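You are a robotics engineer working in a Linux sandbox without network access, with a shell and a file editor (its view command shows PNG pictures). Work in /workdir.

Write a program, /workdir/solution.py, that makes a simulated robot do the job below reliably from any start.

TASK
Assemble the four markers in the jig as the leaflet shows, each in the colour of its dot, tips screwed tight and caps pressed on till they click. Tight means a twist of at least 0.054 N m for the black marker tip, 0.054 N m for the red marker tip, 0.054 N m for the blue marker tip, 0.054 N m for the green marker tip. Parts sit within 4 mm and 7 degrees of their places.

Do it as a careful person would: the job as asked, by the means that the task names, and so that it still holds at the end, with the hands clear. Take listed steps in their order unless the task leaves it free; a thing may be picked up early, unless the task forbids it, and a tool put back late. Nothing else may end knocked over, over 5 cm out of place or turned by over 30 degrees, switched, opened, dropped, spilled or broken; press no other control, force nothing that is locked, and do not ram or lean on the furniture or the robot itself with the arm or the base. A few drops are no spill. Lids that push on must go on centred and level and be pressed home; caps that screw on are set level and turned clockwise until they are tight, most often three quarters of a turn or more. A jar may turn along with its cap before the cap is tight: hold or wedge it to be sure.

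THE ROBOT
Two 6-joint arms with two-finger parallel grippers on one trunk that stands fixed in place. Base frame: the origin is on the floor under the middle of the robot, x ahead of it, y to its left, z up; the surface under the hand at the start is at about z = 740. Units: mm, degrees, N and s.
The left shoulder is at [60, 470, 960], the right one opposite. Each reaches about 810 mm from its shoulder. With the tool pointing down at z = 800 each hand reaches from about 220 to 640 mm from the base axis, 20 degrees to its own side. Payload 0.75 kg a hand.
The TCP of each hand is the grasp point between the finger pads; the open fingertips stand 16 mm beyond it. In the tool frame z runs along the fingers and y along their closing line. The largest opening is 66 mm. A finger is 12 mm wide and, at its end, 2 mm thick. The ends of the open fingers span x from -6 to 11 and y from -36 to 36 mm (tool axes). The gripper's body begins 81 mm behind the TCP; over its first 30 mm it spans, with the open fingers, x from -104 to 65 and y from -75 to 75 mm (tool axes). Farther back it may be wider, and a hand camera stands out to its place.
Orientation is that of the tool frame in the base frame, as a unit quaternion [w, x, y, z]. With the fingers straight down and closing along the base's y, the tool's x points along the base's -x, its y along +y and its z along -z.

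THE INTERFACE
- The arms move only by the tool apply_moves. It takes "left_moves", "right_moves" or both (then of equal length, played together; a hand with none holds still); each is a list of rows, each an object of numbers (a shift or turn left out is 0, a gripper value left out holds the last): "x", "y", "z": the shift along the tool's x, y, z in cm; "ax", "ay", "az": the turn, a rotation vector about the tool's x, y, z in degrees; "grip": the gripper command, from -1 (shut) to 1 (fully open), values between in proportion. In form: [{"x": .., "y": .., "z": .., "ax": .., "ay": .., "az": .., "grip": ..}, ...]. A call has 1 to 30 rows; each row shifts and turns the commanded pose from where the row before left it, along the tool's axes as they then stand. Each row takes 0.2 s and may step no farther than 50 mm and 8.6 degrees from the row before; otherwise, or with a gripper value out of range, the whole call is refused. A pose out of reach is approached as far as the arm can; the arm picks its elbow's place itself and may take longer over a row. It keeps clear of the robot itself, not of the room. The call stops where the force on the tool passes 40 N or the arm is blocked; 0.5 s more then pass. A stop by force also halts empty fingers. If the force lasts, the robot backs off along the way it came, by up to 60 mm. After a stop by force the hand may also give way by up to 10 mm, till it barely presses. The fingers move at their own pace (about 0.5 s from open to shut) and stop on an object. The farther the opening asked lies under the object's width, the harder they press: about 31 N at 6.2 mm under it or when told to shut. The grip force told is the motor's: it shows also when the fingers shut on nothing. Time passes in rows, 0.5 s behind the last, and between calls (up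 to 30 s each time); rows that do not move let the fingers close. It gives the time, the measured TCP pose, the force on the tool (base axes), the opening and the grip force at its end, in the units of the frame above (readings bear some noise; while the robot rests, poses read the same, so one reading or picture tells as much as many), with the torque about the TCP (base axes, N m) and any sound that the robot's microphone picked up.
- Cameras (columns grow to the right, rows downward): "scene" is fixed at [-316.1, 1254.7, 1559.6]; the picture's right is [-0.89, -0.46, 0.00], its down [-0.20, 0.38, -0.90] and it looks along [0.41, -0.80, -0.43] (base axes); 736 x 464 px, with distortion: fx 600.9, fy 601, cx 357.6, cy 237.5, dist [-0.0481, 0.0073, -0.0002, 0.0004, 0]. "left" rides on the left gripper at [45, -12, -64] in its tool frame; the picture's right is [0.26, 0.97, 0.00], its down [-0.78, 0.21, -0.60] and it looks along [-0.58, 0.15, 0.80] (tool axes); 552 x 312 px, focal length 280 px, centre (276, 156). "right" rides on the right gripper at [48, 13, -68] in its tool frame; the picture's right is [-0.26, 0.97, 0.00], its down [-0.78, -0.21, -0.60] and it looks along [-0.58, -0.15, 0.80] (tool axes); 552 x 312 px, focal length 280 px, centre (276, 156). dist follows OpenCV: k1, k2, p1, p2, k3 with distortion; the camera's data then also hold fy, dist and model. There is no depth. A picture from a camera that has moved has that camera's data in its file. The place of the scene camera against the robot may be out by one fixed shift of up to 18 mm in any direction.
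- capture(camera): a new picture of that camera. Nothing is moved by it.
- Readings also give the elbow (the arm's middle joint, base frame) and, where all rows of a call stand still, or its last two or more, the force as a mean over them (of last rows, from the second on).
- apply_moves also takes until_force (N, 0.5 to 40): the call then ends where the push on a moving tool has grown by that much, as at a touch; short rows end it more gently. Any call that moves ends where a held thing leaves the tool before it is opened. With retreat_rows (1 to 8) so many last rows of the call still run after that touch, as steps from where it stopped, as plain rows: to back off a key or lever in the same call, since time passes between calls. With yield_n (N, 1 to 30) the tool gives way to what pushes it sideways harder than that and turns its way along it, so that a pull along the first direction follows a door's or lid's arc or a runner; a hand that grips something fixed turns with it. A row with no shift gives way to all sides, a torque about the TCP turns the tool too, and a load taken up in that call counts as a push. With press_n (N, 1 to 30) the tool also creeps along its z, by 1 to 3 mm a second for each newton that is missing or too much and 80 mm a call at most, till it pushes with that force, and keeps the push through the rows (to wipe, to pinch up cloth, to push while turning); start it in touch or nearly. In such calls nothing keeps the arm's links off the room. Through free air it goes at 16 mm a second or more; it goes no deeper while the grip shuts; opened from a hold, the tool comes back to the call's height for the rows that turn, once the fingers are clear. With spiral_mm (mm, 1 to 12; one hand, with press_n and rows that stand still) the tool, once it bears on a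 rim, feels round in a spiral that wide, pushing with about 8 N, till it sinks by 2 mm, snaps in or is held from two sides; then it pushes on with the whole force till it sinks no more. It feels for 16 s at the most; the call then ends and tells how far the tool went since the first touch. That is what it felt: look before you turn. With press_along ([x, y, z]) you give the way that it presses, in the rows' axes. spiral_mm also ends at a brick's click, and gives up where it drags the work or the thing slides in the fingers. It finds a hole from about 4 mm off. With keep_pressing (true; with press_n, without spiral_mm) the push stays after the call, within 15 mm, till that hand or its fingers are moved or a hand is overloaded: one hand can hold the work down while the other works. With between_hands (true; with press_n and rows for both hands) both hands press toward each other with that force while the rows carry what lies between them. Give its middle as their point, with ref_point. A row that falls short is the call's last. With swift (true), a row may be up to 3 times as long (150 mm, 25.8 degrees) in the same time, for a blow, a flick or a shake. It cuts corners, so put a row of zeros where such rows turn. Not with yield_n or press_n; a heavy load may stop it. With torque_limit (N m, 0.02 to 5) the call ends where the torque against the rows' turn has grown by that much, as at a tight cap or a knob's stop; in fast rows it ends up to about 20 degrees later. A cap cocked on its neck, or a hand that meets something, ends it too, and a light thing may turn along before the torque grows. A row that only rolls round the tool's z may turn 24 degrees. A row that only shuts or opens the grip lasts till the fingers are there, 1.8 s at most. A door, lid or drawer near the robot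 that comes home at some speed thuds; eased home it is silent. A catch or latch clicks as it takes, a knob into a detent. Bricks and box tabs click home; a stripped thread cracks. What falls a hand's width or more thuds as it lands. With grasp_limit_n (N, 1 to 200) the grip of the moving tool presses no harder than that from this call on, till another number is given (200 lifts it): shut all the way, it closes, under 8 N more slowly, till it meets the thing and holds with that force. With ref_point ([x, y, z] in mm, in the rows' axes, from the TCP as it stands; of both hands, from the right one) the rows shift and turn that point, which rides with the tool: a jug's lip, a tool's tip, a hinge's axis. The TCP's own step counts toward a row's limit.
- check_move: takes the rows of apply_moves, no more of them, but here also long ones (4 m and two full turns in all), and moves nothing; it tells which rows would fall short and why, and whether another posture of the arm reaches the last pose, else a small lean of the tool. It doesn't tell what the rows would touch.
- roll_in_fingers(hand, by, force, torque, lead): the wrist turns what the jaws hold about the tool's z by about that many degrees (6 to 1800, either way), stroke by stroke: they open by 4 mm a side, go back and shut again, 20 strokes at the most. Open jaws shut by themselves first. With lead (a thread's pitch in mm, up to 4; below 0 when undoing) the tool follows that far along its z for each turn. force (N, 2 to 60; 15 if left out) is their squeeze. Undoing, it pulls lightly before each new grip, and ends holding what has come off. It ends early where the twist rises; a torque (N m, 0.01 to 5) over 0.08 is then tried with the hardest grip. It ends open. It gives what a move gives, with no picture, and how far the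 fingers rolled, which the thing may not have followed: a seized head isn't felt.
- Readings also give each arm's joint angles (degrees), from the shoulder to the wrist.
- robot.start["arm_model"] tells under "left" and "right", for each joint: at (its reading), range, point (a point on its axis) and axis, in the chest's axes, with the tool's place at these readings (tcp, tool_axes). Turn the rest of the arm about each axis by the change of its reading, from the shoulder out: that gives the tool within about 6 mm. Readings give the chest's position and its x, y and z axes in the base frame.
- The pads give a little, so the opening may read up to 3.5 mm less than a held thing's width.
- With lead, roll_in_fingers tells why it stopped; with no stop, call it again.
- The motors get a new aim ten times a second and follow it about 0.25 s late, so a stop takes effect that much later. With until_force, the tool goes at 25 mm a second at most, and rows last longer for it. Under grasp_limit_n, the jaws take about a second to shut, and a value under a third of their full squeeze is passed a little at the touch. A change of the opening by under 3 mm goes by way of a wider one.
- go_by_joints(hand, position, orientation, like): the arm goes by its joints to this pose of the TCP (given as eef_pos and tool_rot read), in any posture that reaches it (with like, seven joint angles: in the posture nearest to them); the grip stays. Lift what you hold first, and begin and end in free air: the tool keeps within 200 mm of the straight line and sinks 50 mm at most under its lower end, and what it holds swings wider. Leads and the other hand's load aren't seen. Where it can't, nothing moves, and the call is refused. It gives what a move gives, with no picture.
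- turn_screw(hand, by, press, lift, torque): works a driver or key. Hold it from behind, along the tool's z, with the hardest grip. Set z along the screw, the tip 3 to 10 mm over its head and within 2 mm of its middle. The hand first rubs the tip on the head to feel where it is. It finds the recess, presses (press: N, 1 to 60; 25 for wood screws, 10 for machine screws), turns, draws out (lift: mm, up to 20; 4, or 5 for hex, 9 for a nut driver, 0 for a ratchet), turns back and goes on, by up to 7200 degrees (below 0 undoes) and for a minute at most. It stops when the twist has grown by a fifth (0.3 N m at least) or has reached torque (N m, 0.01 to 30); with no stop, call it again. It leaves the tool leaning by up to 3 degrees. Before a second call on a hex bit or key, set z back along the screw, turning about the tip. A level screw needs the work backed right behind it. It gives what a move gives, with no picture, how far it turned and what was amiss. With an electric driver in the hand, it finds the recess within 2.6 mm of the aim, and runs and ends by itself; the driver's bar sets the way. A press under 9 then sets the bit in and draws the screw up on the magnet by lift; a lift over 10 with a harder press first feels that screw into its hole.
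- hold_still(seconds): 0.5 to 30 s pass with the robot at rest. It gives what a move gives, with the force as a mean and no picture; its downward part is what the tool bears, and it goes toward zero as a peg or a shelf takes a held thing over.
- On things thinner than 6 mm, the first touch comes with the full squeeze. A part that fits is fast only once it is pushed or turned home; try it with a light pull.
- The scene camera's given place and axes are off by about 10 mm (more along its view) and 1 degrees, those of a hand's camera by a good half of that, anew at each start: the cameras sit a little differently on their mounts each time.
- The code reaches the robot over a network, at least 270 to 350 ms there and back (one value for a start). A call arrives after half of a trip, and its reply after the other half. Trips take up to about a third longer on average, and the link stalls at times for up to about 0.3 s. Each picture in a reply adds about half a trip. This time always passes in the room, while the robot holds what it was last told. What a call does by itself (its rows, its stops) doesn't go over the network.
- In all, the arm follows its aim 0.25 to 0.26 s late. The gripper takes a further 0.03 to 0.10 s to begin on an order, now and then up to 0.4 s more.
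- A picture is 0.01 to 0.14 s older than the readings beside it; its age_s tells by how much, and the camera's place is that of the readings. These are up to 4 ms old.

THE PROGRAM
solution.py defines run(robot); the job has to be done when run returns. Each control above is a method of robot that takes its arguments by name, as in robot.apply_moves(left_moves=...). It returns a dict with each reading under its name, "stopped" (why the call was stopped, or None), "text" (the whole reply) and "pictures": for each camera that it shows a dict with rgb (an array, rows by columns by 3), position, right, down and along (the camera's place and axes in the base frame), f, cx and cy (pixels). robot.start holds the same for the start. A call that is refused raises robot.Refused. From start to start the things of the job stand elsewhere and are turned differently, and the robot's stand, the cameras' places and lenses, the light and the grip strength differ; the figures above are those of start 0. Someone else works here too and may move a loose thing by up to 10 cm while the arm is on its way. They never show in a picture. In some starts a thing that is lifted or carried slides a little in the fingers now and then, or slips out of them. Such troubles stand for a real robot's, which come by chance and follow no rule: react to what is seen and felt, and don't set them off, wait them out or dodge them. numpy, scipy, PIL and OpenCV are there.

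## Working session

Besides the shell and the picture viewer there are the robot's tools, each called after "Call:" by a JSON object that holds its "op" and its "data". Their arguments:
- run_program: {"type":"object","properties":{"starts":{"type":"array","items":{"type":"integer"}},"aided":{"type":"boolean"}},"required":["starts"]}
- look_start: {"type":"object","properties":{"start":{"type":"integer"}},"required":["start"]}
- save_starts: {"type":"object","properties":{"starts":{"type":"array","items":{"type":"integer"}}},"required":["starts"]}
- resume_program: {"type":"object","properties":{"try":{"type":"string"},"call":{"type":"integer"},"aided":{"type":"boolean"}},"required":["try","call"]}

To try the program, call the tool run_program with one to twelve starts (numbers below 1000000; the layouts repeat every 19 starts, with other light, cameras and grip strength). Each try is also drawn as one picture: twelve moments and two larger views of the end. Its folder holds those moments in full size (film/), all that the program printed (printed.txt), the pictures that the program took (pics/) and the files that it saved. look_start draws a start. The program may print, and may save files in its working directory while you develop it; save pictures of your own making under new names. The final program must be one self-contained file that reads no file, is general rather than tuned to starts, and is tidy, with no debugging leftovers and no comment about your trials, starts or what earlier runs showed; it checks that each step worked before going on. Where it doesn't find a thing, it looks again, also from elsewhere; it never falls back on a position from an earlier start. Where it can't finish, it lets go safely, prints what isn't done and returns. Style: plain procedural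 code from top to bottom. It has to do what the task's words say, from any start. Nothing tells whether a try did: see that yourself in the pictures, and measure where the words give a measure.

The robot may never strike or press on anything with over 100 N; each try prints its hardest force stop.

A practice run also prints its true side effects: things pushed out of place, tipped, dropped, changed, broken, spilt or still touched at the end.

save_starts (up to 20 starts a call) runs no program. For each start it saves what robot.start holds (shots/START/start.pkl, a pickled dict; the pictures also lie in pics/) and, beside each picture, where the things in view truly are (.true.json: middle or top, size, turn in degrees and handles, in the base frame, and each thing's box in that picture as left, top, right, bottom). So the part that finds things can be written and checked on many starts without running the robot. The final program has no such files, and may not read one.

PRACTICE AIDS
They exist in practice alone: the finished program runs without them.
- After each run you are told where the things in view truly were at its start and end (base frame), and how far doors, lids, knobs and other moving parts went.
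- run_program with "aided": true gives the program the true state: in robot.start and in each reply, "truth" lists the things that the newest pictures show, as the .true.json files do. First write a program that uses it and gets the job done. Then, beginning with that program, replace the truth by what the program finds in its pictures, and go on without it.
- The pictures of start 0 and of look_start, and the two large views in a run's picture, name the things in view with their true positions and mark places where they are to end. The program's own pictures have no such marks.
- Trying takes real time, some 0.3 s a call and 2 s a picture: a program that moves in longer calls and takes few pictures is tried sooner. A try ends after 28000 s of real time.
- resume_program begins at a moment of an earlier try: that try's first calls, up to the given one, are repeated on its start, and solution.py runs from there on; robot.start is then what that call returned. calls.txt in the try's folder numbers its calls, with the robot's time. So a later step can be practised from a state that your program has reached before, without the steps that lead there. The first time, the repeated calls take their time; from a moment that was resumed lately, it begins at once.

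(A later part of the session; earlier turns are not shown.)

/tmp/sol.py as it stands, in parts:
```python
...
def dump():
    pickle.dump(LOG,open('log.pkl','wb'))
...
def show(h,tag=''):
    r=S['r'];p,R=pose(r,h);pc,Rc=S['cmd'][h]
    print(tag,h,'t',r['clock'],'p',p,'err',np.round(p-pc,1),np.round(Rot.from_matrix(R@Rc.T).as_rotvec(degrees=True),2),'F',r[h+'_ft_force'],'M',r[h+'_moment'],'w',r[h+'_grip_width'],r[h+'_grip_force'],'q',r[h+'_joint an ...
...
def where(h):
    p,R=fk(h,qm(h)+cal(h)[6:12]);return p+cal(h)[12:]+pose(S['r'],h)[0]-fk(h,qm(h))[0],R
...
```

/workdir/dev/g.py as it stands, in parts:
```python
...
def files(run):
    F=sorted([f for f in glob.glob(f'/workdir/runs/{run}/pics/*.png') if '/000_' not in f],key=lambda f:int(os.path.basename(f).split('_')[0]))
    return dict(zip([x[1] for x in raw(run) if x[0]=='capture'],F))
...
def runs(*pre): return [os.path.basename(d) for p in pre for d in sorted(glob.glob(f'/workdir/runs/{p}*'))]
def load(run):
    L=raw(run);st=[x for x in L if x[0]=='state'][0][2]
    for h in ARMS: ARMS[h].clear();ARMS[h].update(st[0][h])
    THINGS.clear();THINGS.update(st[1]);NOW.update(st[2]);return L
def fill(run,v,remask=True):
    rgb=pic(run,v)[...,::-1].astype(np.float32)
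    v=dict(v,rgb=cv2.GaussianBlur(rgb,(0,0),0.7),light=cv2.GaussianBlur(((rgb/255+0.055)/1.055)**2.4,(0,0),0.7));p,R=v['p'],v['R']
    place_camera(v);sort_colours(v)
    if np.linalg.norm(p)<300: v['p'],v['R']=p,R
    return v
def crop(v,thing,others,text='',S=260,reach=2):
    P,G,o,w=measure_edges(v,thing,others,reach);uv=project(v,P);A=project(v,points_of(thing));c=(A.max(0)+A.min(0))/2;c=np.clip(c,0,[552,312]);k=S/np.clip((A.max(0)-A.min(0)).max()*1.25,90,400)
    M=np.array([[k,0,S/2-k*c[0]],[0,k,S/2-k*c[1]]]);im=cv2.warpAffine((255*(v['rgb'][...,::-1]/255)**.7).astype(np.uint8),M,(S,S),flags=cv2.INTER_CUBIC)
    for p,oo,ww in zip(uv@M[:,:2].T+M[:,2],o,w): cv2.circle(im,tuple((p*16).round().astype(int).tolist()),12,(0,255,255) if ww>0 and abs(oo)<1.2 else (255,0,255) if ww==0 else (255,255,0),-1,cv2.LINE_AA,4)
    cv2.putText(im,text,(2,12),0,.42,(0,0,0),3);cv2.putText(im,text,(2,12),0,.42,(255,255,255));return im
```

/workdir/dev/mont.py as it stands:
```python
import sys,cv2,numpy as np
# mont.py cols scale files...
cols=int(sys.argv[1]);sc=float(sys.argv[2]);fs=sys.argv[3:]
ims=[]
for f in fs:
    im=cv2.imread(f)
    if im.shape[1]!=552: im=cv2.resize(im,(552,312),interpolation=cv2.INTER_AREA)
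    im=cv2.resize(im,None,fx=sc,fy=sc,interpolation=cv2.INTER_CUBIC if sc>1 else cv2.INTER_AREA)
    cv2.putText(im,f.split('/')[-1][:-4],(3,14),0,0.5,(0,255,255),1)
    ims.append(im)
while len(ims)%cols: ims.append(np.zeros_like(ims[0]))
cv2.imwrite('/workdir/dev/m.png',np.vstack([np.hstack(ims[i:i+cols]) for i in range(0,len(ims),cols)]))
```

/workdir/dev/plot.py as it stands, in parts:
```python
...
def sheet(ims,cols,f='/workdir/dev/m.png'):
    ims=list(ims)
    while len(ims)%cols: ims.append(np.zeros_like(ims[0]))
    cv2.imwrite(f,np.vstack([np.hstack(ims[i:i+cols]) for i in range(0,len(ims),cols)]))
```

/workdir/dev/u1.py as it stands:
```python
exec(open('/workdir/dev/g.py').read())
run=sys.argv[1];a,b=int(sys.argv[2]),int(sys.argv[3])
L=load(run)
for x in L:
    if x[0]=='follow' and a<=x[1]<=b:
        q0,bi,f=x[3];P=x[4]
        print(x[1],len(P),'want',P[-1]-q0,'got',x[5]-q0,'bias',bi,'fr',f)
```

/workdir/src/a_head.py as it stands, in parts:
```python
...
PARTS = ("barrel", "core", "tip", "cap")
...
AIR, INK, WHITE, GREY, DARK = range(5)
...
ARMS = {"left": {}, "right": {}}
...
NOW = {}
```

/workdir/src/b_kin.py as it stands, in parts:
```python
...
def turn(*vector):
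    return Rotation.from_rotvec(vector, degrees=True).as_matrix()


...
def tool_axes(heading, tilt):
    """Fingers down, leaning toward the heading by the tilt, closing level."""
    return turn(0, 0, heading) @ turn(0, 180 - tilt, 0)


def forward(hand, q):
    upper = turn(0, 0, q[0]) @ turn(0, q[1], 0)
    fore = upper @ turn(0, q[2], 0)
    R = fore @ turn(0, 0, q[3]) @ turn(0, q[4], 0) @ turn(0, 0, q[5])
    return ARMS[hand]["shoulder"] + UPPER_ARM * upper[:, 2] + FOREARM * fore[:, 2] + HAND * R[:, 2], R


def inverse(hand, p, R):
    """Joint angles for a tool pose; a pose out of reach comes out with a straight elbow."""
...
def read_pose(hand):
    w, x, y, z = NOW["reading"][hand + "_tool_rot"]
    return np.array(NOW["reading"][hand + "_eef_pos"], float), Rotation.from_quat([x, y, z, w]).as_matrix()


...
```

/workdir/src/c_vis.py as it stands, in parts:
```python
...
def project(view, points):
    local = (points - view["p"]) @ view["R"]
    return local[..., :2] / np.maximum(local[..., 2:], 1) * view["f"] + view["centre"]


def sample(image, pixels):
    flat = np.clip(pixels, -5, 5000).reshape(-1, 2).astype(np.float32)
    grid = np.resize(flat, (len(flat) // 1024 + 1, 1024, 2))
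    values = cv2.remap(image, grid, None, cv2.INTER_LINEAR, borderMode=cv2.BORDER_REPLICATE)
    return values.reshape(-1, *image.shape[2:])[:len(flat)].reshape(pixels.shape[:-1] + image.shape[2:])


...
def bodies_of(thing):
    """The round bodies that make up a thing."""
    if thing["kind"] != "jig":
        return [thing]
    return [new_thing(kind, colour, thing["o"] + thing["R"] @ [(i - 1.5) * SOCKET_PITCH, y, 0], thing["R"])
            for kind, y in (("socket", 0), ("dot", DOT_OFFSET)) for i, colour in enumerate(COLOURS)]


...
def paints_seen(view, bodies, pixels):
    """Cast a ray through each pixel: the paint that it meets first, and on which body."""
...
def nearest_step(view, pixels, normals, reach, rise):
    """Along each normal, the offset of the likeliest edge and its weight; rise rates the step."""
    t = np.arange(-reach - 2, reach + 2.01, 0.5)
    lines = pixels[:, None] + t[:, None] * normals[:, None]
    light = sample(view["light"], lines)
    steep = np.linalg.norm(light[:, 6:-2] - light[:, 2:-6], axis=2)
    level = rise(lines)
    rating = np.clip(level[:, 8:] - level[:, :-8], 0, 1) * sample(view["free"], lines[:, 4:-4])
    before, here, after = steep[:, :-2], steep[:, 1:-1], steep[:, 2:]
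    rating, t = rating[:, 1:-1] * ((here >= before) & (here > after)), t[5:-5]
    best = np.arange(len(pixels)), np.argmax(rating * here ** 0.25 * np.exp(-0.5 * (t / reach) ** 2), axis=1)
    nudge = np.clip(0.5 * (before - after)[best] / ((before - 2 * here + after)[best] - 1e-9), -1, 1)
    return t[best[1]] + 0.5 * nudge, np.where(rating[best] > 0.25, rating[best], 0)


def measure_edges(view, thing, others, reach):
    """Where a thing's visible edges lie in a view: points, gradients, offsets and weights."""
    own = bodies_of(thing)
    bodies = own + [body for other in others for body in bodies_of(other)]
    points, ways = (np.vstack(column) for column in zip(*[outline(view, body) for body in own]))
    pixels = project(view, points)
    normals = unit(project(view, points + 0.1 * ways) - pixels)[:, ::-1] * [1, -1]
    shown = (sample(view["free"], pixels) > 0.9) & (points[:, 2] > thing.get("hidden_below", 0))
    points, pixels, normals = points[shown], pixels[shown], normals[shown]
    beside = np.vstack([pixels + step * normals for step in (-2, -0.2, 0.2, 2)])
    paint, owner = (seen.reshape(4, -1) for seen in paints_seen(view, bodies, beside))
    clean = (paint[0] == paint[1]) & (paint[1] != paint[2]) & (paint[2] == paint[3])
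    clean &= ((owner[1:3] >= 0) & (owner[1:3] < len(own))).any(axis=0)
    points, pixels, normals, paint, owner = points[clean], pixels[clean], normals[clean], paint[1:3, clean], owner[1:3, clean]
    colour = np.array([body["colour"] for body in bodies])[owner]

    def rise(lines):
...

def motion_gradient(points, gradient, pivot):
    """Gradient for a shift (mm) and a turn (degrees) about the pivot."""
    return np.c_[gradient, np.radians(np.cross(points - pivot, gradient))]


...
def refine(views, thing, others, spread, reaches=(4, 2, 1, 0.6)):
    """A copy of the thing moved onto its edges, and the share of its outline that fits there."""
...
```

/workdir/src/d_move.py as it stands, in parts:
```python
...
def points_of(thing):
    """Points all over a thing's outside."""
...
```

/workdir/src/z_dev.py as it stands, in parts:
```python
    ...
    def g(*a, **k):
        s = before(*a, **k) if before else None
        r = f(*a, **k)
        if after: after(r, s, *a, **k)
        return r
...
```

```bash
cd /workdir; cat > dev/u2.py <<'E'
exec(open('/workdir/dev/g.py').read())
L=load(sys.argv[1])
for x in L:
    if len(x[0])==1 and x[0] in sys.argv[2]:
        p0,R0=forward('left',x[2]);p,R=forward('left',x[3])
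        print(x[0],'dp',(p-p0).round(1),'p',p.round(1))
E
python3 dev/u2.py 020_start28 XY
```

```text
X dp [ -0.7  -1.9 -10. ] p [501.2 147.2 869.5]
X dp [-0.7 -2.5 -7.8] p [501.7 146.6 871.8]
X dp [-1.  -2.5 -7.6] p [501.9 146.6 872. ]
X dp [-1.2 -2.2 -7.3] p [502.2 146.9 872.3]
X dp [-0.  -2.9 -4.7] p [503.9 146.2 874.9]
X dp [ 0.6 -2.9 -3. ] p [505.  146.2 876.7]
X dp [ 0.2 -2.9 -2.8] p [505.1 146.2 876.9]
X dp [-0.1 -2.7 -2.7] p [505.4 146.4 877. ]
X dp [ 1.  -3.2 -0.2] p [507.  145.9 879.5]
X dp [ 0.7 -3.1 -0.2] p [507.2 146.  879.5]
X dp [ 0.4 -2.9 -0.3] p [507.4 146.2 879.5]
X dp [ 0.1 -2.7 -0.2] p [507.6 146.4 879.6]
X dp [ 0.1 -2.5  0. ] p [508.1 146.6 879.8]
X dp [ 0.3 -3.1 -0. ] p [508.8 146.  879.8]
X dp [ 0.3 -3.1 -0. ] p [509.3 146.  879.8]
X dp [ 0.5 -2.2 -0.2] p [510.  146.9 879.7]
X dp [ 0.1 -2.2 -0.2] p [510.1 146.9 879.7]
X dp [-0.3 -2.1 -0.3] p [510.2 147.  879.6]
X dp [-0.4 -2.2 -0.1] p [510.6 146.9 879.8]
X dp [-0.8 -2.2 -0. ] p [510.7 146.9 879.9]
X dp [ 1.1  0.2 -6.5] p [507.6 149.3 873.2]
X dp [ -0.6   1.1 -16.4] p [500.8 150.2 863.1]
Y dp [ -0.8   0.6 -16.5] p [500.6 150.2 863. ]
Y dp [ -0.9   0.1 -16.4] p [500.5 150.2 863.1]
Y dp [ -1.1  -0.3 -16.5] p [500.3 150.3 863. ]
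Y dp [ -1.1  -0.8 -16.4] p [500.3 150.3 863.1]
Y dp [ -1.1  -1.2 -16.3] p [500.3 150.4 863.2]
Y dp [ -1.2  -1.3 -17. ] p [500.2 150.8 862.4]
Y dp [ -1.4  -1.2 -18. ] p [500.  151.4 861.4]
Y dp [ -1.6  -1.1 -18.9] p [499.8 152.  860.5]
Y dp [ -1.7  -1.4 -18.9] p [499.7 152.2 860.5]
Y dp [ -1.3  -1.1 -18.3] p [500.1 153.  861.1]
Y dp [ -1.8  -0.8 -19. ] p [499.6 153.8 860.4]
Y dp [ -1.7  -1.6 -18.2] p [499.7 153.5 861.2]
Y dp [ -1.7  -2.  -17.9] p [499.7 153.6 861.4]
Y dp [ -2.5  -1.5 -18.2] p [498.9 154.6 861.1]
Y dp [ -2.5  -1.9 -18. ] p [498.9 154.7 861.3]
Y dp [ -1.8  -1.6 -18.1] p [499.6 155.5 861.2]
Y dp [ -2.3  -1.3 -18.2] p [499.1 156.3 861.1]
Y dp [ -2.4  -1.6 -18.1] p [499.  156.5 861.2]
Y dp [ -3.   -1.4 -17.9] p [498.4 157.2 861.3]
Y dp [ -2.9  -1.5 -17.8] p [498.5 157.6 861.4]
Y dp [ -1.8   1.2 -15. ] p [499.6 155.3 864.4]
Y dp [-0.   0.8 -7.9] p [501.4 149.9 871.6]
```

```bash
cd /workdir; cat > dev/u3.py <<'E'
exec(open('/workdir/dev/g.py').read())
for run in runs(*sys.argv[1:]):
    L=load(run)
    for h in ARMS:
        Fo=[x for x in L if x[0]=='follow' and x[6] and x[7] and x[2]==h]
        if len(Fo)<30: continue
        out=[]
        for j in range(6):
            A=[];y=[]
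            for x in Fo:
                q0,b,f=x[3];P=x[4];d=np.diff([q0,*P],axis=0)[-1]*min(len(P),4)
                if abs(d[j])<0.4: continue
                w=np.sign(d[j]);lean=np.sin(np.radians(P[-1][1]))*(j==1)
                aim=P[-1][j]+b[j]-1.4*lean+(f[j]+.65*lean)*w
                A.append([1,w]);y.append(aim-x[5][j]+1.4*lean-.65*lean*w)
            A=np.array(A);y=np.array(y);k=np.ones(len(y),bool)
            for _ in range(3):
                c=np.linalg.lstsq(A[k],y[k],rcond=None)[0];r=y-A@c;k=abs(r)<3*r[k].std()
            out.append(f'{c[0]:+.2f}/{c[1]:.2f}({r[k].std():.2f})')
        print(run[4:],h[0],len(Fo),*out)
E
python3 dev/u3.py 019
```

```text
start15 l 64 -0.00/-0.01(0.22) +0.48/0.70(0.24) -0.12/0.44(0.37) +0.67/0.96(0.84) +0.05/0.30(0.32) -0.52/0.44(0.72)
start21 l 91 -0.05/0.08(0.11) +0.15/0.73(0.23) +0.16/0.39(0.38) +0.45/0.43(0.29) -0.21/0.23(0.22) -0.20/0.08(0.36)
start23 l 198 +0.23/0.04(0.19) +0.37/0.75(0.31) +0.30/0.34(0.44) +0.10/0.33(0.43) -0.47/0.07(0.44) -0.01/0.09(0.26)
start23 r 105 +0.07/0.11(0.21) +0.91/1.80(2.09) +0.82/0.40(0.88) -0.63/0.28(0.72) -0.49/0.28(0.49) +0.02/0.23(0.75)
start28 l 233 -0.01/0.03(0.15) +0.40/0.68(0.38) +0.30/0.39(0.50) +0.10/0.27(0.51) -0.33/0.30(0.36) -0.03/0.12(0.33)
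start28 r 121 +0.27/0.01(0.34) +0.47/0.92(0.62) +0.27/0.30(0.57) -0.70/0.86(0.45) -0.31/0.26(0.43) +0.43/0.40(0.43)
start3 l 30 -0.01/-0.12(0.33) +0.42/0.64(0.22) -0.06/0.37(0.41) +0.52/0.47(0.21) +0.04/0.25(0.28) -0.17/0.01(0.45)
start30 l 213 -0.06/0.01(0.33) +0.51/0.78(0.41) -0.40/0.37(0.81) +0.30/0.38(0.53) +0.08/0.25(0.41) -0.13/0.26(0.45)
start30 r 198 +0.79/1.21(1.22) +0.25/0.84(0.39) +0.29/0.40(0.54) -0.53/0.63(0.63) -0.33/0.22(0.43) +0.33/0.46(0.55)
start37 l 88 -0.11/0.02(0.24) +0.16/0.78(0.31) +0.39/0.29(0.51) +0.41/0.47(0.37) -0.36/0.21(0.32) -0.12/0.11(0.35)
```

```bash
cd /workdir; cat > dev/u3.py <<'E'
exec(open('/workdir/dev/g.py').read())
def lev(h,q,pt):
    z=[(p+R@pt)[2] for p,R in (forward(h,q+s) for s in .01*np.eye(7,6))];return (np.array(z[:6])-z[6])/np.radians(.01)/1000
D=[]
for run in runs(*sys.argv[1:]):
    L=load(run);stop=min([x[1] for x in L if x[0]=='apply_moves' and x[2]['stopped']]+[1e9])
    for x in L:
        if x[0]=='follow' and x[6] and x[7] and x[1]<stop-12:
            h=x[2];q0,b,f=x[3];P=x[4];d=np.diff([q0,*P],axis=0)[-1];w=np.clip(d*min(len(P),4)/.15,-1,1);lean=np.sin(np.radians(P[-1][1]))*np.eye(6)[1]
            aim=P[-1]+b-1.4*lean+(f+.65*lean)*w
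            D.append((run+h,aim-x[5],d,x[5]-q0,lev(h,x[5],np.array([0,0,-100.])),lev(h,x[5],np.array([100,0,-100.])),lean[1],len(P),x[5]))
pickle.dump(D,open('/tmp/D.pkl','wb'))
ids=np.array([d[0] for d in D]);Y,Dd,Mv,G,G2,Le,N,Q=[np.array([d[i] for d in D]) for i in range(1,9)]
for j in range(6):
    k0=(abs(Dd[:,j]*np.minimum(N,4))>.4)&(Q[:,2]>20)&(Q[:,1]<79)&(Mv[:,j]*Dd[:,j]>0);w=np.sign(Dd[:,j])
    for name,A in (('const',np.c_[w*0+1,w]),('full',np.c_[w*0+1,w,G[:,j],w*abs(G[:,j]),G2[:,j]-G[:,j],Le*(j==1),Le*w*(j==1),np.clip(Dd[:,j],-8,8)]),('lite',np.c_[w*0+1,w,G[:,j],w*abs(G[:,j])])):
        k=k0.copy()
        for _ in range(4):
            c=np.linalg.lstsq(A[k],Y[k,j],rcond=1e-6)[0];r=Y[:,j]-A@c;k=k0&(abs(r)<3*r[k].std())
        m=[r[k&(ids==i)].mean() for i in set(ids) if (k&(ids==i)).sum()>20]
        print(j,name,k.sum(),c,'sd',r[k].std().round(2),'run means sd',np.std(m).round(2))
E
python3 dev/u3.py 019
```

```text
0 const 352 [ 0.07 -0.05] sd 0.35 run means sd 0.14
0 full 353 [ 0.06  0.31 -0.    0.    0.    0.    0.   -0.5 ] sd 0.29 run means sd 0.12
0 lite 352 [ 0.07 -0.05  0.   -0.  ] sd 0.35 run means sd 0.14
1 const 568 [-0.45  0.94] sd 0.56 run means sd 0.1
1 full 560 [ 0.75  0.46  2.67  0.73  0.03 -0.06  0.42  0.01] sd 0.27 run means sd 0.12
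1 lite 559 [0.84 0.12 2.91 1.96] sd 0.27 run means sd 0.11
2 const 617 [0.06 0.29] sd 0.52 run means sd 0.25
2 full 617 [-0.97  0.74 -3.08 -1.48  1.21  0.    0.   -0.01] sd 0.51 run means sd 0.26
2 lite 615 [-0.89  0.78 -3.17 -1.64] sd 0.5 run means sd 0.25
3 const 250 [0.12 0.39] sd 0.62 run means sd 0.07
3 full 245 [ 0.13  0.25 -0.11 -1.66  7.7   0.    0.    0.4 ] sd 0.53 run means sd 0.06
3 lite 248 [ 0.14  0.45 -6.53 -2.87] sd 0.59 run means sd 0.09
4 const 645 [-0.15  0.23] sd 0.38 run means sd 0.16
4 full 644 [-0.1   0.2   4.54  1.64  0.21  0.    0.    0.  ] sd 0.36 run means sd 0.18
4 lite 644 [-0.08  0.21  4.44  1.75] sd 0.36 run means sd 0.18
5 const 423 [0.01 0.04] sd 0.44 run means sd 0.18
5 full 424 [ 0.01  0.05 -0.    0.    6.53  0.    0.   -0.01] sd 0.45 run means sd 0.19
5 lite 423 [0.01 0.04 0.   0.  ] sd 0.44 run means sd 0.18
```

```bash
cd /workdir; cat > dev/u4.py <<'E'
exec(open('/workdir/dev/g.py').read())
D=pickle.load(open('/tmp/D.pkl','rb'))
ids=np.array([d[0] for d in D]);Y,Dd,Mv,G,G2,Le,N,Q=[np.array([d[i] for d in D]) for i in range(1,9)]
U=[i for i in sorted(set(ids)) if (ids==i).sum()>40]
rows=[];y=[];jj=[];S={}
for u,i in enumerate(U):
    h='left' if i.endswith('left') else 'right';L=load(i[:-len(h)]);NOW['reading']=L[0][2];p0,R0=read_pose(h)
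    S[i]=Rotation.from_matrix(tool_axes(0,0)@R0.T).as_rotvec(degrees=True)
    for n in np.where(ids==i)[0]:
        if Q[n,2]<25 or Q[n,1]>79: continue
        p,R=forward(h,Q[n]);E=np.array([(inverse(h,p0+s[:3]+turn(*s[3:])@(p-p0),turn(*s[3:])@R)-Q[n])/.01 for s in .01*np.eye(6)]).T
        for j in range(6):
            w=np.clip(Dd[n,j]*min(N[n],4)/.15,-1,1)
            if abs(w)<1: continue
            r=np.zeros(24+6*len(U));r[4*j:4*j+4]=[j in(1,2),w,G[n,j]*(j in (1,2,3,4)),w*abs(G[n,j])*(j in (1,2,3,4))];r[24+6*u:30+6*u]=-E[j];rows.append(r);y.append(Y[n,j]);jj.append(j)
A,y,jj=map(np.array,(rows,y,jj));sd=np.array([.15,.25,.45,.3,.3,.3])[jj];k=np.ones(len(y),bool)
for _ in range(4):
    c=np.linalg.lstsq((A/sd[:,None])[k],(y/sd)[k],rcond=1e-8)[0];r=y-A@c;k=abs(r)<3*sd
print(c[:24].reshape(6,4),[r[k&(jj==j)].std().round(2) for j in range(6)],k.mean())
for u,i in enumerate(U): print(i,c[24+6*u:30+6*u],S[i])
E
python3 dev/u4.py
```

```text
[[-0.    0.13 -0.   -0.  ]
 [ 0.18  0.24  3.25  1.75]
 [-0.44  0.49 -0.38 -0.54]
 [ 0.    0.21  4.43 -0.74]
 [-0.    0.22  3.95  1.32]
 [ 0.    0.16  0.    0.  ]] [np.float64(0.12), np.float64(0.23), np.float64(0.38), np.float64(0.21), np.float64(0.27), np.float64(0.23)] 0.9982673982096448
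019_start15left [-0.19  0.44 10.86 -1.15 -0.98  0.07] [-0.69 -0.57  0.11]
019_start21left [-0.01  0.32  8.96 -1.06 -0.68  0.11] [-0.57 -0.46  0.11]
019_start23left [-0.85 -0.81  7.9  -0.62 -0.85 -0.13] [-0.34 -0.46 -0.  ]
019_start23right [-0.32  0.3   9.87  1.02 -0.71  0.08] [ 0.46 -0.57  0.  ]
019_start28left [ 0.03 -0.07  8.4  -0.76 -0.87  0.08] [-0.46 -0.34  0.11]
019_start28right [ 0.42 -1.59  8.57  0.91 -0.76 -0.01] [ 0.46 -0.46 -0.11]
019_start30left [-1.93  1.18  7.45 -0.83 -0.68 -0.12] [-0.46 -0.34  0.11]
019_start30right [-0.01 -1.51  7.88  0.9  -0.74 -0.02] [ 0.46 -0.34 -0.11]
019_start37left [ 0.62 -1.23  9.78 -0.99 -0.7   0.01] [-0.57 -0.46  0.11]
```

```bash
cd /workdir; cat dev/put.py; python3 - <<'E'
import re
f='src/c_vis.py';s=open(f).read()
s=s.replace('thing.get("hidden_below", 0)','thing.get("hidden_below", -np.inf)')
s=s.replace('''    level = rise(lines)
    rating = np.clip(level[:, 8:] - level[:, :-8], 0, 1) * sample(view["free"], lines[:, 4:-4])
''','''    level, tone = rise(lines), np.log(sample(view["rgb"], lines) + 30)
    contrast = np.clip(np.linalg.norm(tone[:, 7:-1] - tone[:, 1:-7], axis=2) / 0.25, 0, 0.35)
    rating = np.clip(level[:, 8:] - level[:, :-8], contrast, 1) * sample(view["free"], lines[:, 4:-4])
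''')
s=s.replace('''def motion_gradient(''','''def ink_overlap(views, thing, others):
    """How well a part's ink, as it should show in the views, overlaps the ink that does show."""
    both = either = 0
    for view in views:
        corners = np.clip(project(view, points_of(thing)), 0, view["centre"] * 2)
        low, size = corners.min(axis=0), np.ptp(corners, axis=0)
        pixels = low + size * np.mgrid[-0.15:1.15:40j, -0.15:1.15:40j].reshape(2, -1).T
        bodies = [thing] + [body for other in others for body in bodies_of(other)]
        paint, owner = paints_seen(view, bodies, pixels)
        due, shown = (paint == INK) & (owner == 0), sample(view["like"][thing["colour"]], pixels)
        counts = sample(view["free"], pixels) * (due | (paint != INK) & (paint != DARK))
        both, either = both + counts @ np.minimum(due, shown), either + counts @ np.maximum(due, shown)
    return both / (either + 5)


def motion_gradient(''')
open(f,'w').write(s)
E
cat > dev/u5.py <<'E'
exec(open('/workdir/dev/g.py').read())
# redo the fits of a batch with the present code
C=[]
for run in runs(*sys.argv[1].split(',')):
    L=load(run)
    for x in L:
        if x[0]=='refine' and x[2][-1]['n'] in files(run) and eval(sys.argv[2] if len(sys.argv)>2 else '1'):
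            v=fill(run,x[2][-1]);t,q=refine([v],x[3],x[4],x[5],*x[6])
            io=ink_overlap([v],t,x[4]) if t['kind']!='jig' else 1
            C.append((run,x,t,q,io,np.linalg.norm(t['o']-x[7][0]['o']),np.linalg.norm(v['p'])<300))
pickle.dump(C,open('/tmp/C.pkl','wb'))
E
cat > dev/u6.py <<'E'
exec(open('/workdir/dev/g.py').read())
C=pickle.load(open('/tmp/C.pkl','rb'))
if len(sys.argv)<2:
    for k in PARTS+('jig',):
        for name,sel in (('held',lambda c:c[6]),('fitted',lambda c:not c[6] and c[2].get('fitted')),('loose',lambda c:not c[6] and not c[2].get('fitted'))):
            A=np.array([c[3:6] for c in C if c[2]['kind']==k and sel(c)])
            if len(A): print(k,name,len(A),'q',np.percentile(A[:,0],[0,3,10,50]),'ink',np.percentile(A[:,1],[0,3,10,50]),'moved',np.percentile(A[:,2],[50,90,100]))
else:
    C.sort(key=lambda c:eval(sys.argv[1]));ims=[]
    for run,x,t,q,io,d,held in C[:24]:
        load(run);v=fill(run,x[2][-1]);ims.append(crop(v,t,x[4],f"{run[9:]}/{x[1]} {t['kind']} q{q:.2f} i{io:.2f} d{d:.1f}"))
    sheet(ims,6)
E
time python3 dev/u5.py 019; python3 dev/u6.py; rm -f dev/m.png; python3 dev/u6.py 'min(c[3],c[4])'
```

```text
def other(h): return 'left' if h=='right' else 'right'
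def put(h,name,foot,xy,zrim,depth,tilt,release=True):
    R=ori(radial(h,xy),tilt);p=np.array([*xy,zrim])-R@foot
    glide(h,[p[0],p[1],950],R);glide(h,p+8*Z,R,10);settle(h,p+8*Z,R);cap(h);truth(name)
    for d in depth:
        glide(h,p-d*Z,R,4,tag=f'down {d}');cap(h);truth(name)
    if release: grip(h,.2);glide(h,[p[0],p[1],950],R,10);cap(h);truth(name)
def recmd():
    for h,(p,R) in CMD0.items(): S['cmd'][h]=(np.array(p),np.array(R))
def stack(h,c='black',parts=('band barrel','marker tip')):
    r=cap(h);T={t['name']:t for t in r['truth']}
    print('    ',' | '.join(f"{n[-6:]} {T[n]['centre']} yaw {T[n]['yaw']} tilt {T[n]['tilt']}" for n in [c+' '+p for p in parts]+['marker jig'] if n in T))
def raw(h,rows,tag='',**kw):
    r=note('move',S['robot'].apply_moves(**{h+'_moves':rows},**kw))
    if tag: tell(h,tag)
    return r
def stack(h,c='black',parts=('band barrel','marker tip')):
    r=cap(h);T={t['name']:t for t in r['truth']};N=[n for n in [c+' '+p for p in parts] if n in T];rel=''
    if len(N)>1:
        d=T[N[0]]['yaw']-T[N[1]]['yaw'];S['rel']=S.get('rel',d);S['rel']+=(d-S['rel']+60)%360-60;rel=f"REL {S['rel']:.0f}"
    j=T.get('marker jig',{});f=lambda v:' '.join(str(int(x)) for x in v)
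    print('    ',' | '.join(f"{n[-3:]} {f(T[n]['centre'])} y{T[n]['yaw']:.0f} t{T[n]['tilt']}" for n in N),'| jig',f(j.get('centre',[])[:2]),j.get('yaw'),rel)
def shift(h,d):
    v=where(h)[1].T@np.array(d,float)/10;return dict(x=float(v[0]),y=float(v[1]),z=float(v[2]))
def brief(h,tag):
    r=S['r'];print(tag,r['clock'],where(h)[0],'F',r[h+'_ft_force'],'Mz',r[h+'_moment'][2],'w',r[h+'_grip_width'],r['stopped'] or '',r.get('sound',''),end='')
def sync(h):
    # make the commanded pose known again: a joint move to a pose just above
    p,R=pose(S['r'],h);q=ik(h,p,R)
    note('joints',S['robot'].go_by_joints(hand=h,position=[float(v) for v in p],orientation=R2q(R)));S['cmd'][h]=(p,R);tell(h,'sync');print(S['r']['text'][-300:])
barrel held 40 q [0.53 0.54 0.59 0.79] ink [0.42 0.5  0.67 0.9 ] moved [0.7  1.35 2.94]
barrel fitted 54 q [0.1  0.61 0.72 0.84] ink [0.   0.1  0.42 0.7 ] moved [0.03 0.12 2.35]
barrel loose 59 q [0.11 0.7  0.73 0.83] ink [0.12 0.18 0.39 0.78] moved [0.04 0.33 2.71]
core held 21 q [0.79 0.81 0.84 0.9 ] ink [0.64 0.71 0.76 0.86] moved [0.18 0.9  1.5 ]
core fitted 14 q [0.41 0.44 0.48 0.62] ink [0.8  0.8  0.8  0.87] moved [0.   0.04 0.09]
core loose 36 q [0.77 0.8  0.83 0.88] ink [0.69 0.77 0.78 0.85] moved [0.01 0.1  0.14]
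tip held 14 q [0.58 0.59 0.6  0.64] ink [0.46 0.48 0.53 0.8 ] moved [0.2  0.63 1.05]
tip fitted 134 q [0.32 0.55 0.66 0.72] ink [0.34 0.44 0.51 0.75] moved [0.04 0.16 4.53]
tip loose 28 q [0.53 0.59 0.63 0.76] ink [0.37 0.39 0.52 0.81] moved [0.02 0.07 0.13]
cap held 1 q [0.88 0.88 0.88 0.88] ink [0.96 0.96 0.96 0.96] moved [0. 0. 0.]
cap loose 6 q [0.   0.02 0.08 0.73] ink [0.   0.05 0.16 0.83] moved [0.   0.08 0.15]
jig loose 39 q [0.82 0.83 0.85 0.92] ink [1. 1. 1. 1.] moved [0.03 0.06 0.14]
real	0m18.303s
user	0m16.784s
sys	0m0.564s
```

View /workdir/dev/m.png

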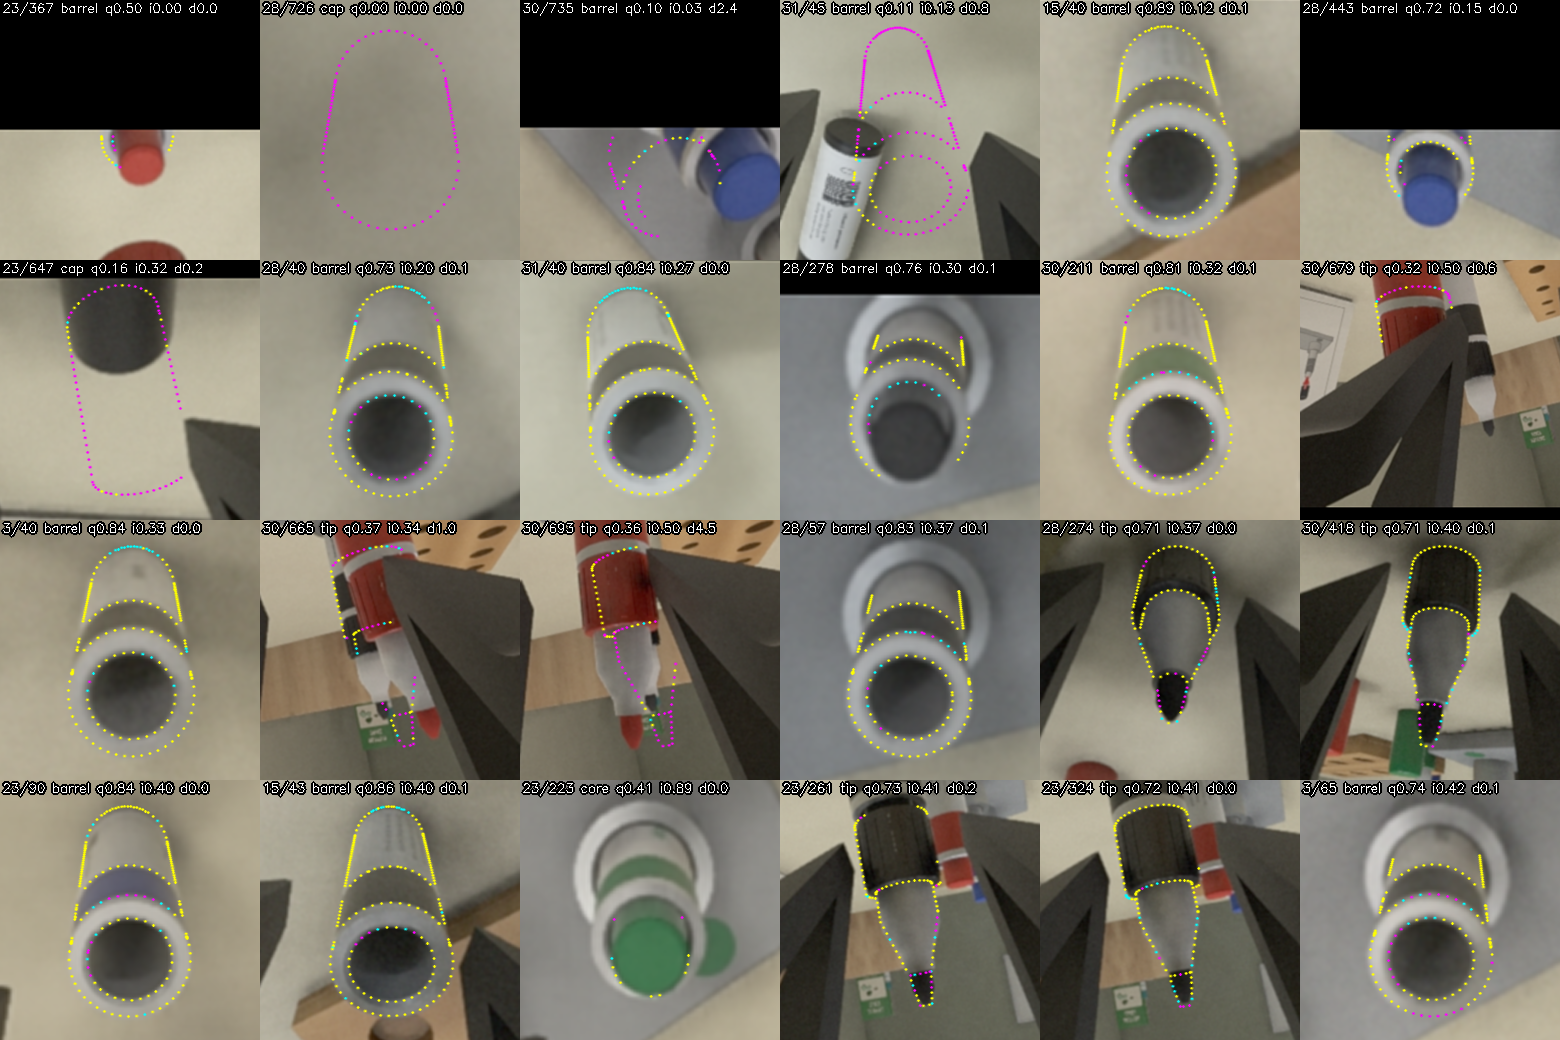

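```bash
cd /workdir; head -8 runs/019_start31/out.txt | cut -c1-200; python3 dev/u1.py 019_start31 39 45; ls runs/019_start31/film; python3 - <<'E'
import pickle
L=pickle.load(open('/workdir/runs/019_start31/log.pkl','rb'))
for x in L:
    if x[0] in('apply_moves','capture') and x[1]>=38:
        r=x[2];print(x[1],r['clock'],r['left_eef_pos'],r['right_eef_pos'],r['left_grip_width'],r.get('heard'),[(t['centre'],t['tilt']) for t in r.get('truth',[]) if t['name']=='black band barrel'])
E
grep -v '!! None' runs/019_start28/out.txt | tail -32 | head -16 | cut -c1-200
```

```text
  36   75.3 FIT black-barrel
  36   75.3  plan_move black-barrel -> (left <h-15 t0> <h-45 t0> None)
  40   93.5   sight black-barrel True q0.82 [541.4 422.1 740.2] d [0.1 0.1 0.2] T [538, 420] z740 y-152 t0 
  44  101.4   settle 4 [0.3 -1.7 0.0]
  45  101.4   sight black-barrel False q0.05 [541.4 422.1 740.2] d [0.0 0.0 0.0] T [598, 394] z740 y-106 t90 
  45  101.4  pick left black-barrel <h-15 t0> -> False
Traceback (most recent call last):
  File "solution.py", line 1209, in run
39 13 want [ -4.74  57.08 -36.36   1.72 -20.92   8.17] got [ -5.67  56.83 -36.18   1.6  -21.08   7.25] bias [-1.03 -0.27 -0.34  0.77  0.01 -1.09] fr [0.   0.8  0.23 0.11 0.27 0.  ]
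41 5 want [ 0.94  5.47  3.11  0.12 -8.36  0.92] got [ 0.51  5.18  3.08 -0.16 -8.5   0.75] bias [-0.59 -0.15 -0.43  0.81  0.09 -0.63] fr [0.   0.82 0.24 0.11 0.25 0.07]
42 1 want [0.43 0.29 0.03 0.28 0.14 0.17] got [ 0.14  0.4  -0.34  0.12  0.63  0.2 ] bias [-0.38 -0.   -0.41  0.9   0.16 -0.55] fr [0.03 0.84 0.24 0.12 0.24 0.09]
43 1 want [ 0.29 -0.11  0.38  0.15 -0.49 -0.03] got [ 0.   -0.06 -0.    0.14 -0.51  0.06] bias [-0.23 -0.05 -0.37  0.98 -0.07 -0.56] fr [0.06 0.83 0.25 0.13 0.21 0.08]
44 1 want [ 0.29 -0.05  0.38  0.01  0.02 -0.08] got [ 0.09  0.03  0.23 -0.    0.08 -0.26] bias [-0.09 -0.07 -0.18  0.98 -0.06 -0.57] fr [0.08 0.84 0.28 0.13 0.21 0.08]
00_0s.png
01_9s.png
02_27s.png
03_32s.png
04_38s.png
05_45s.png
06_64s.png
07_69s.png
08_75s.png
09_88s.png
10_100s.png
11_102s.png
38 89.4 [280.2, 462.0, 1048.2] [272.2, -465.3, 1046.7] 38.0 None [([538.0, 420.0, 779.0], 0)]
39 93.5 [539.1, 411.0, 874.1] [271.7, -465.5, 1046.3] 38.0 None [([538.0, 420.0, 779.0], 0)]
 704 1488.2  plan_move black-cap -> (right <h15 t10> <h60 t10> [320.0 20.0 740.0])
 707 1495.4   sight black-cap True q0.90 [611.3 -227.0 739.3] d [-0.2 -0.0 -0.7] T [614, -223] z740 y134 t0 
 711 1503.2   settle 4 [0.6 0.1 1.3]
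 712 1503.2   sight black-cap True q0.82 [611.3 -226.7 738.9] d [-0.0 0.3 -0.4] T [614, -223] z740 y134 t0 
 712 1503.2   settle 0 [0.6 -0.2 1.8]
 714 1507.4  pick right black-cap <h15 t10> -> True
 714 1507.4  set_down right black-cap <h60 t10> [320.0 20.0 740.0]
 716 1513.7   held black-cap True q0.88 [7.2 -0.0 40.1] d [-0.3 -0.0 -0.5] dpitch 1.1 mid [322.8 17.7 795.4] T [325, 21] z774 y179 t2
 719 1519.5   settle 3 [1.3 -2.6 -0.1]
 720 1521.5   touch [1.6 1.5 2.9] F [1.4 2.3 -0.3]
 722 1525.4  plan_move black-cap -> (left <h-60 t0> <h-30 t0> None)
 726 1537.9   sight black-cap False q0.00 [321.9 21.7 740.0] d [0.0 0.0 0.0] T [382, 105] z740 y-179 t0 
 726 1537.9  pick left black-cap <h-60 t0> -> False
Traceback (most recent call last):
  File "solution.py", line 1209, in run
    _run(wrap_robot(robot))Traceback (most recent call last):
  File "<stdin>", line 5, in <module>
KeyError: 'clock'
```

```bash
cd /workdir; rm -f dev/m.png; python3 dev/mont.py 2 1.3 $(ls runs/019_start31/pics/*.png | sort | tail -2) $(ls runs/019_start31/film/*.png | sort | tail -4 | head -2)
```

```text
(no output)
```

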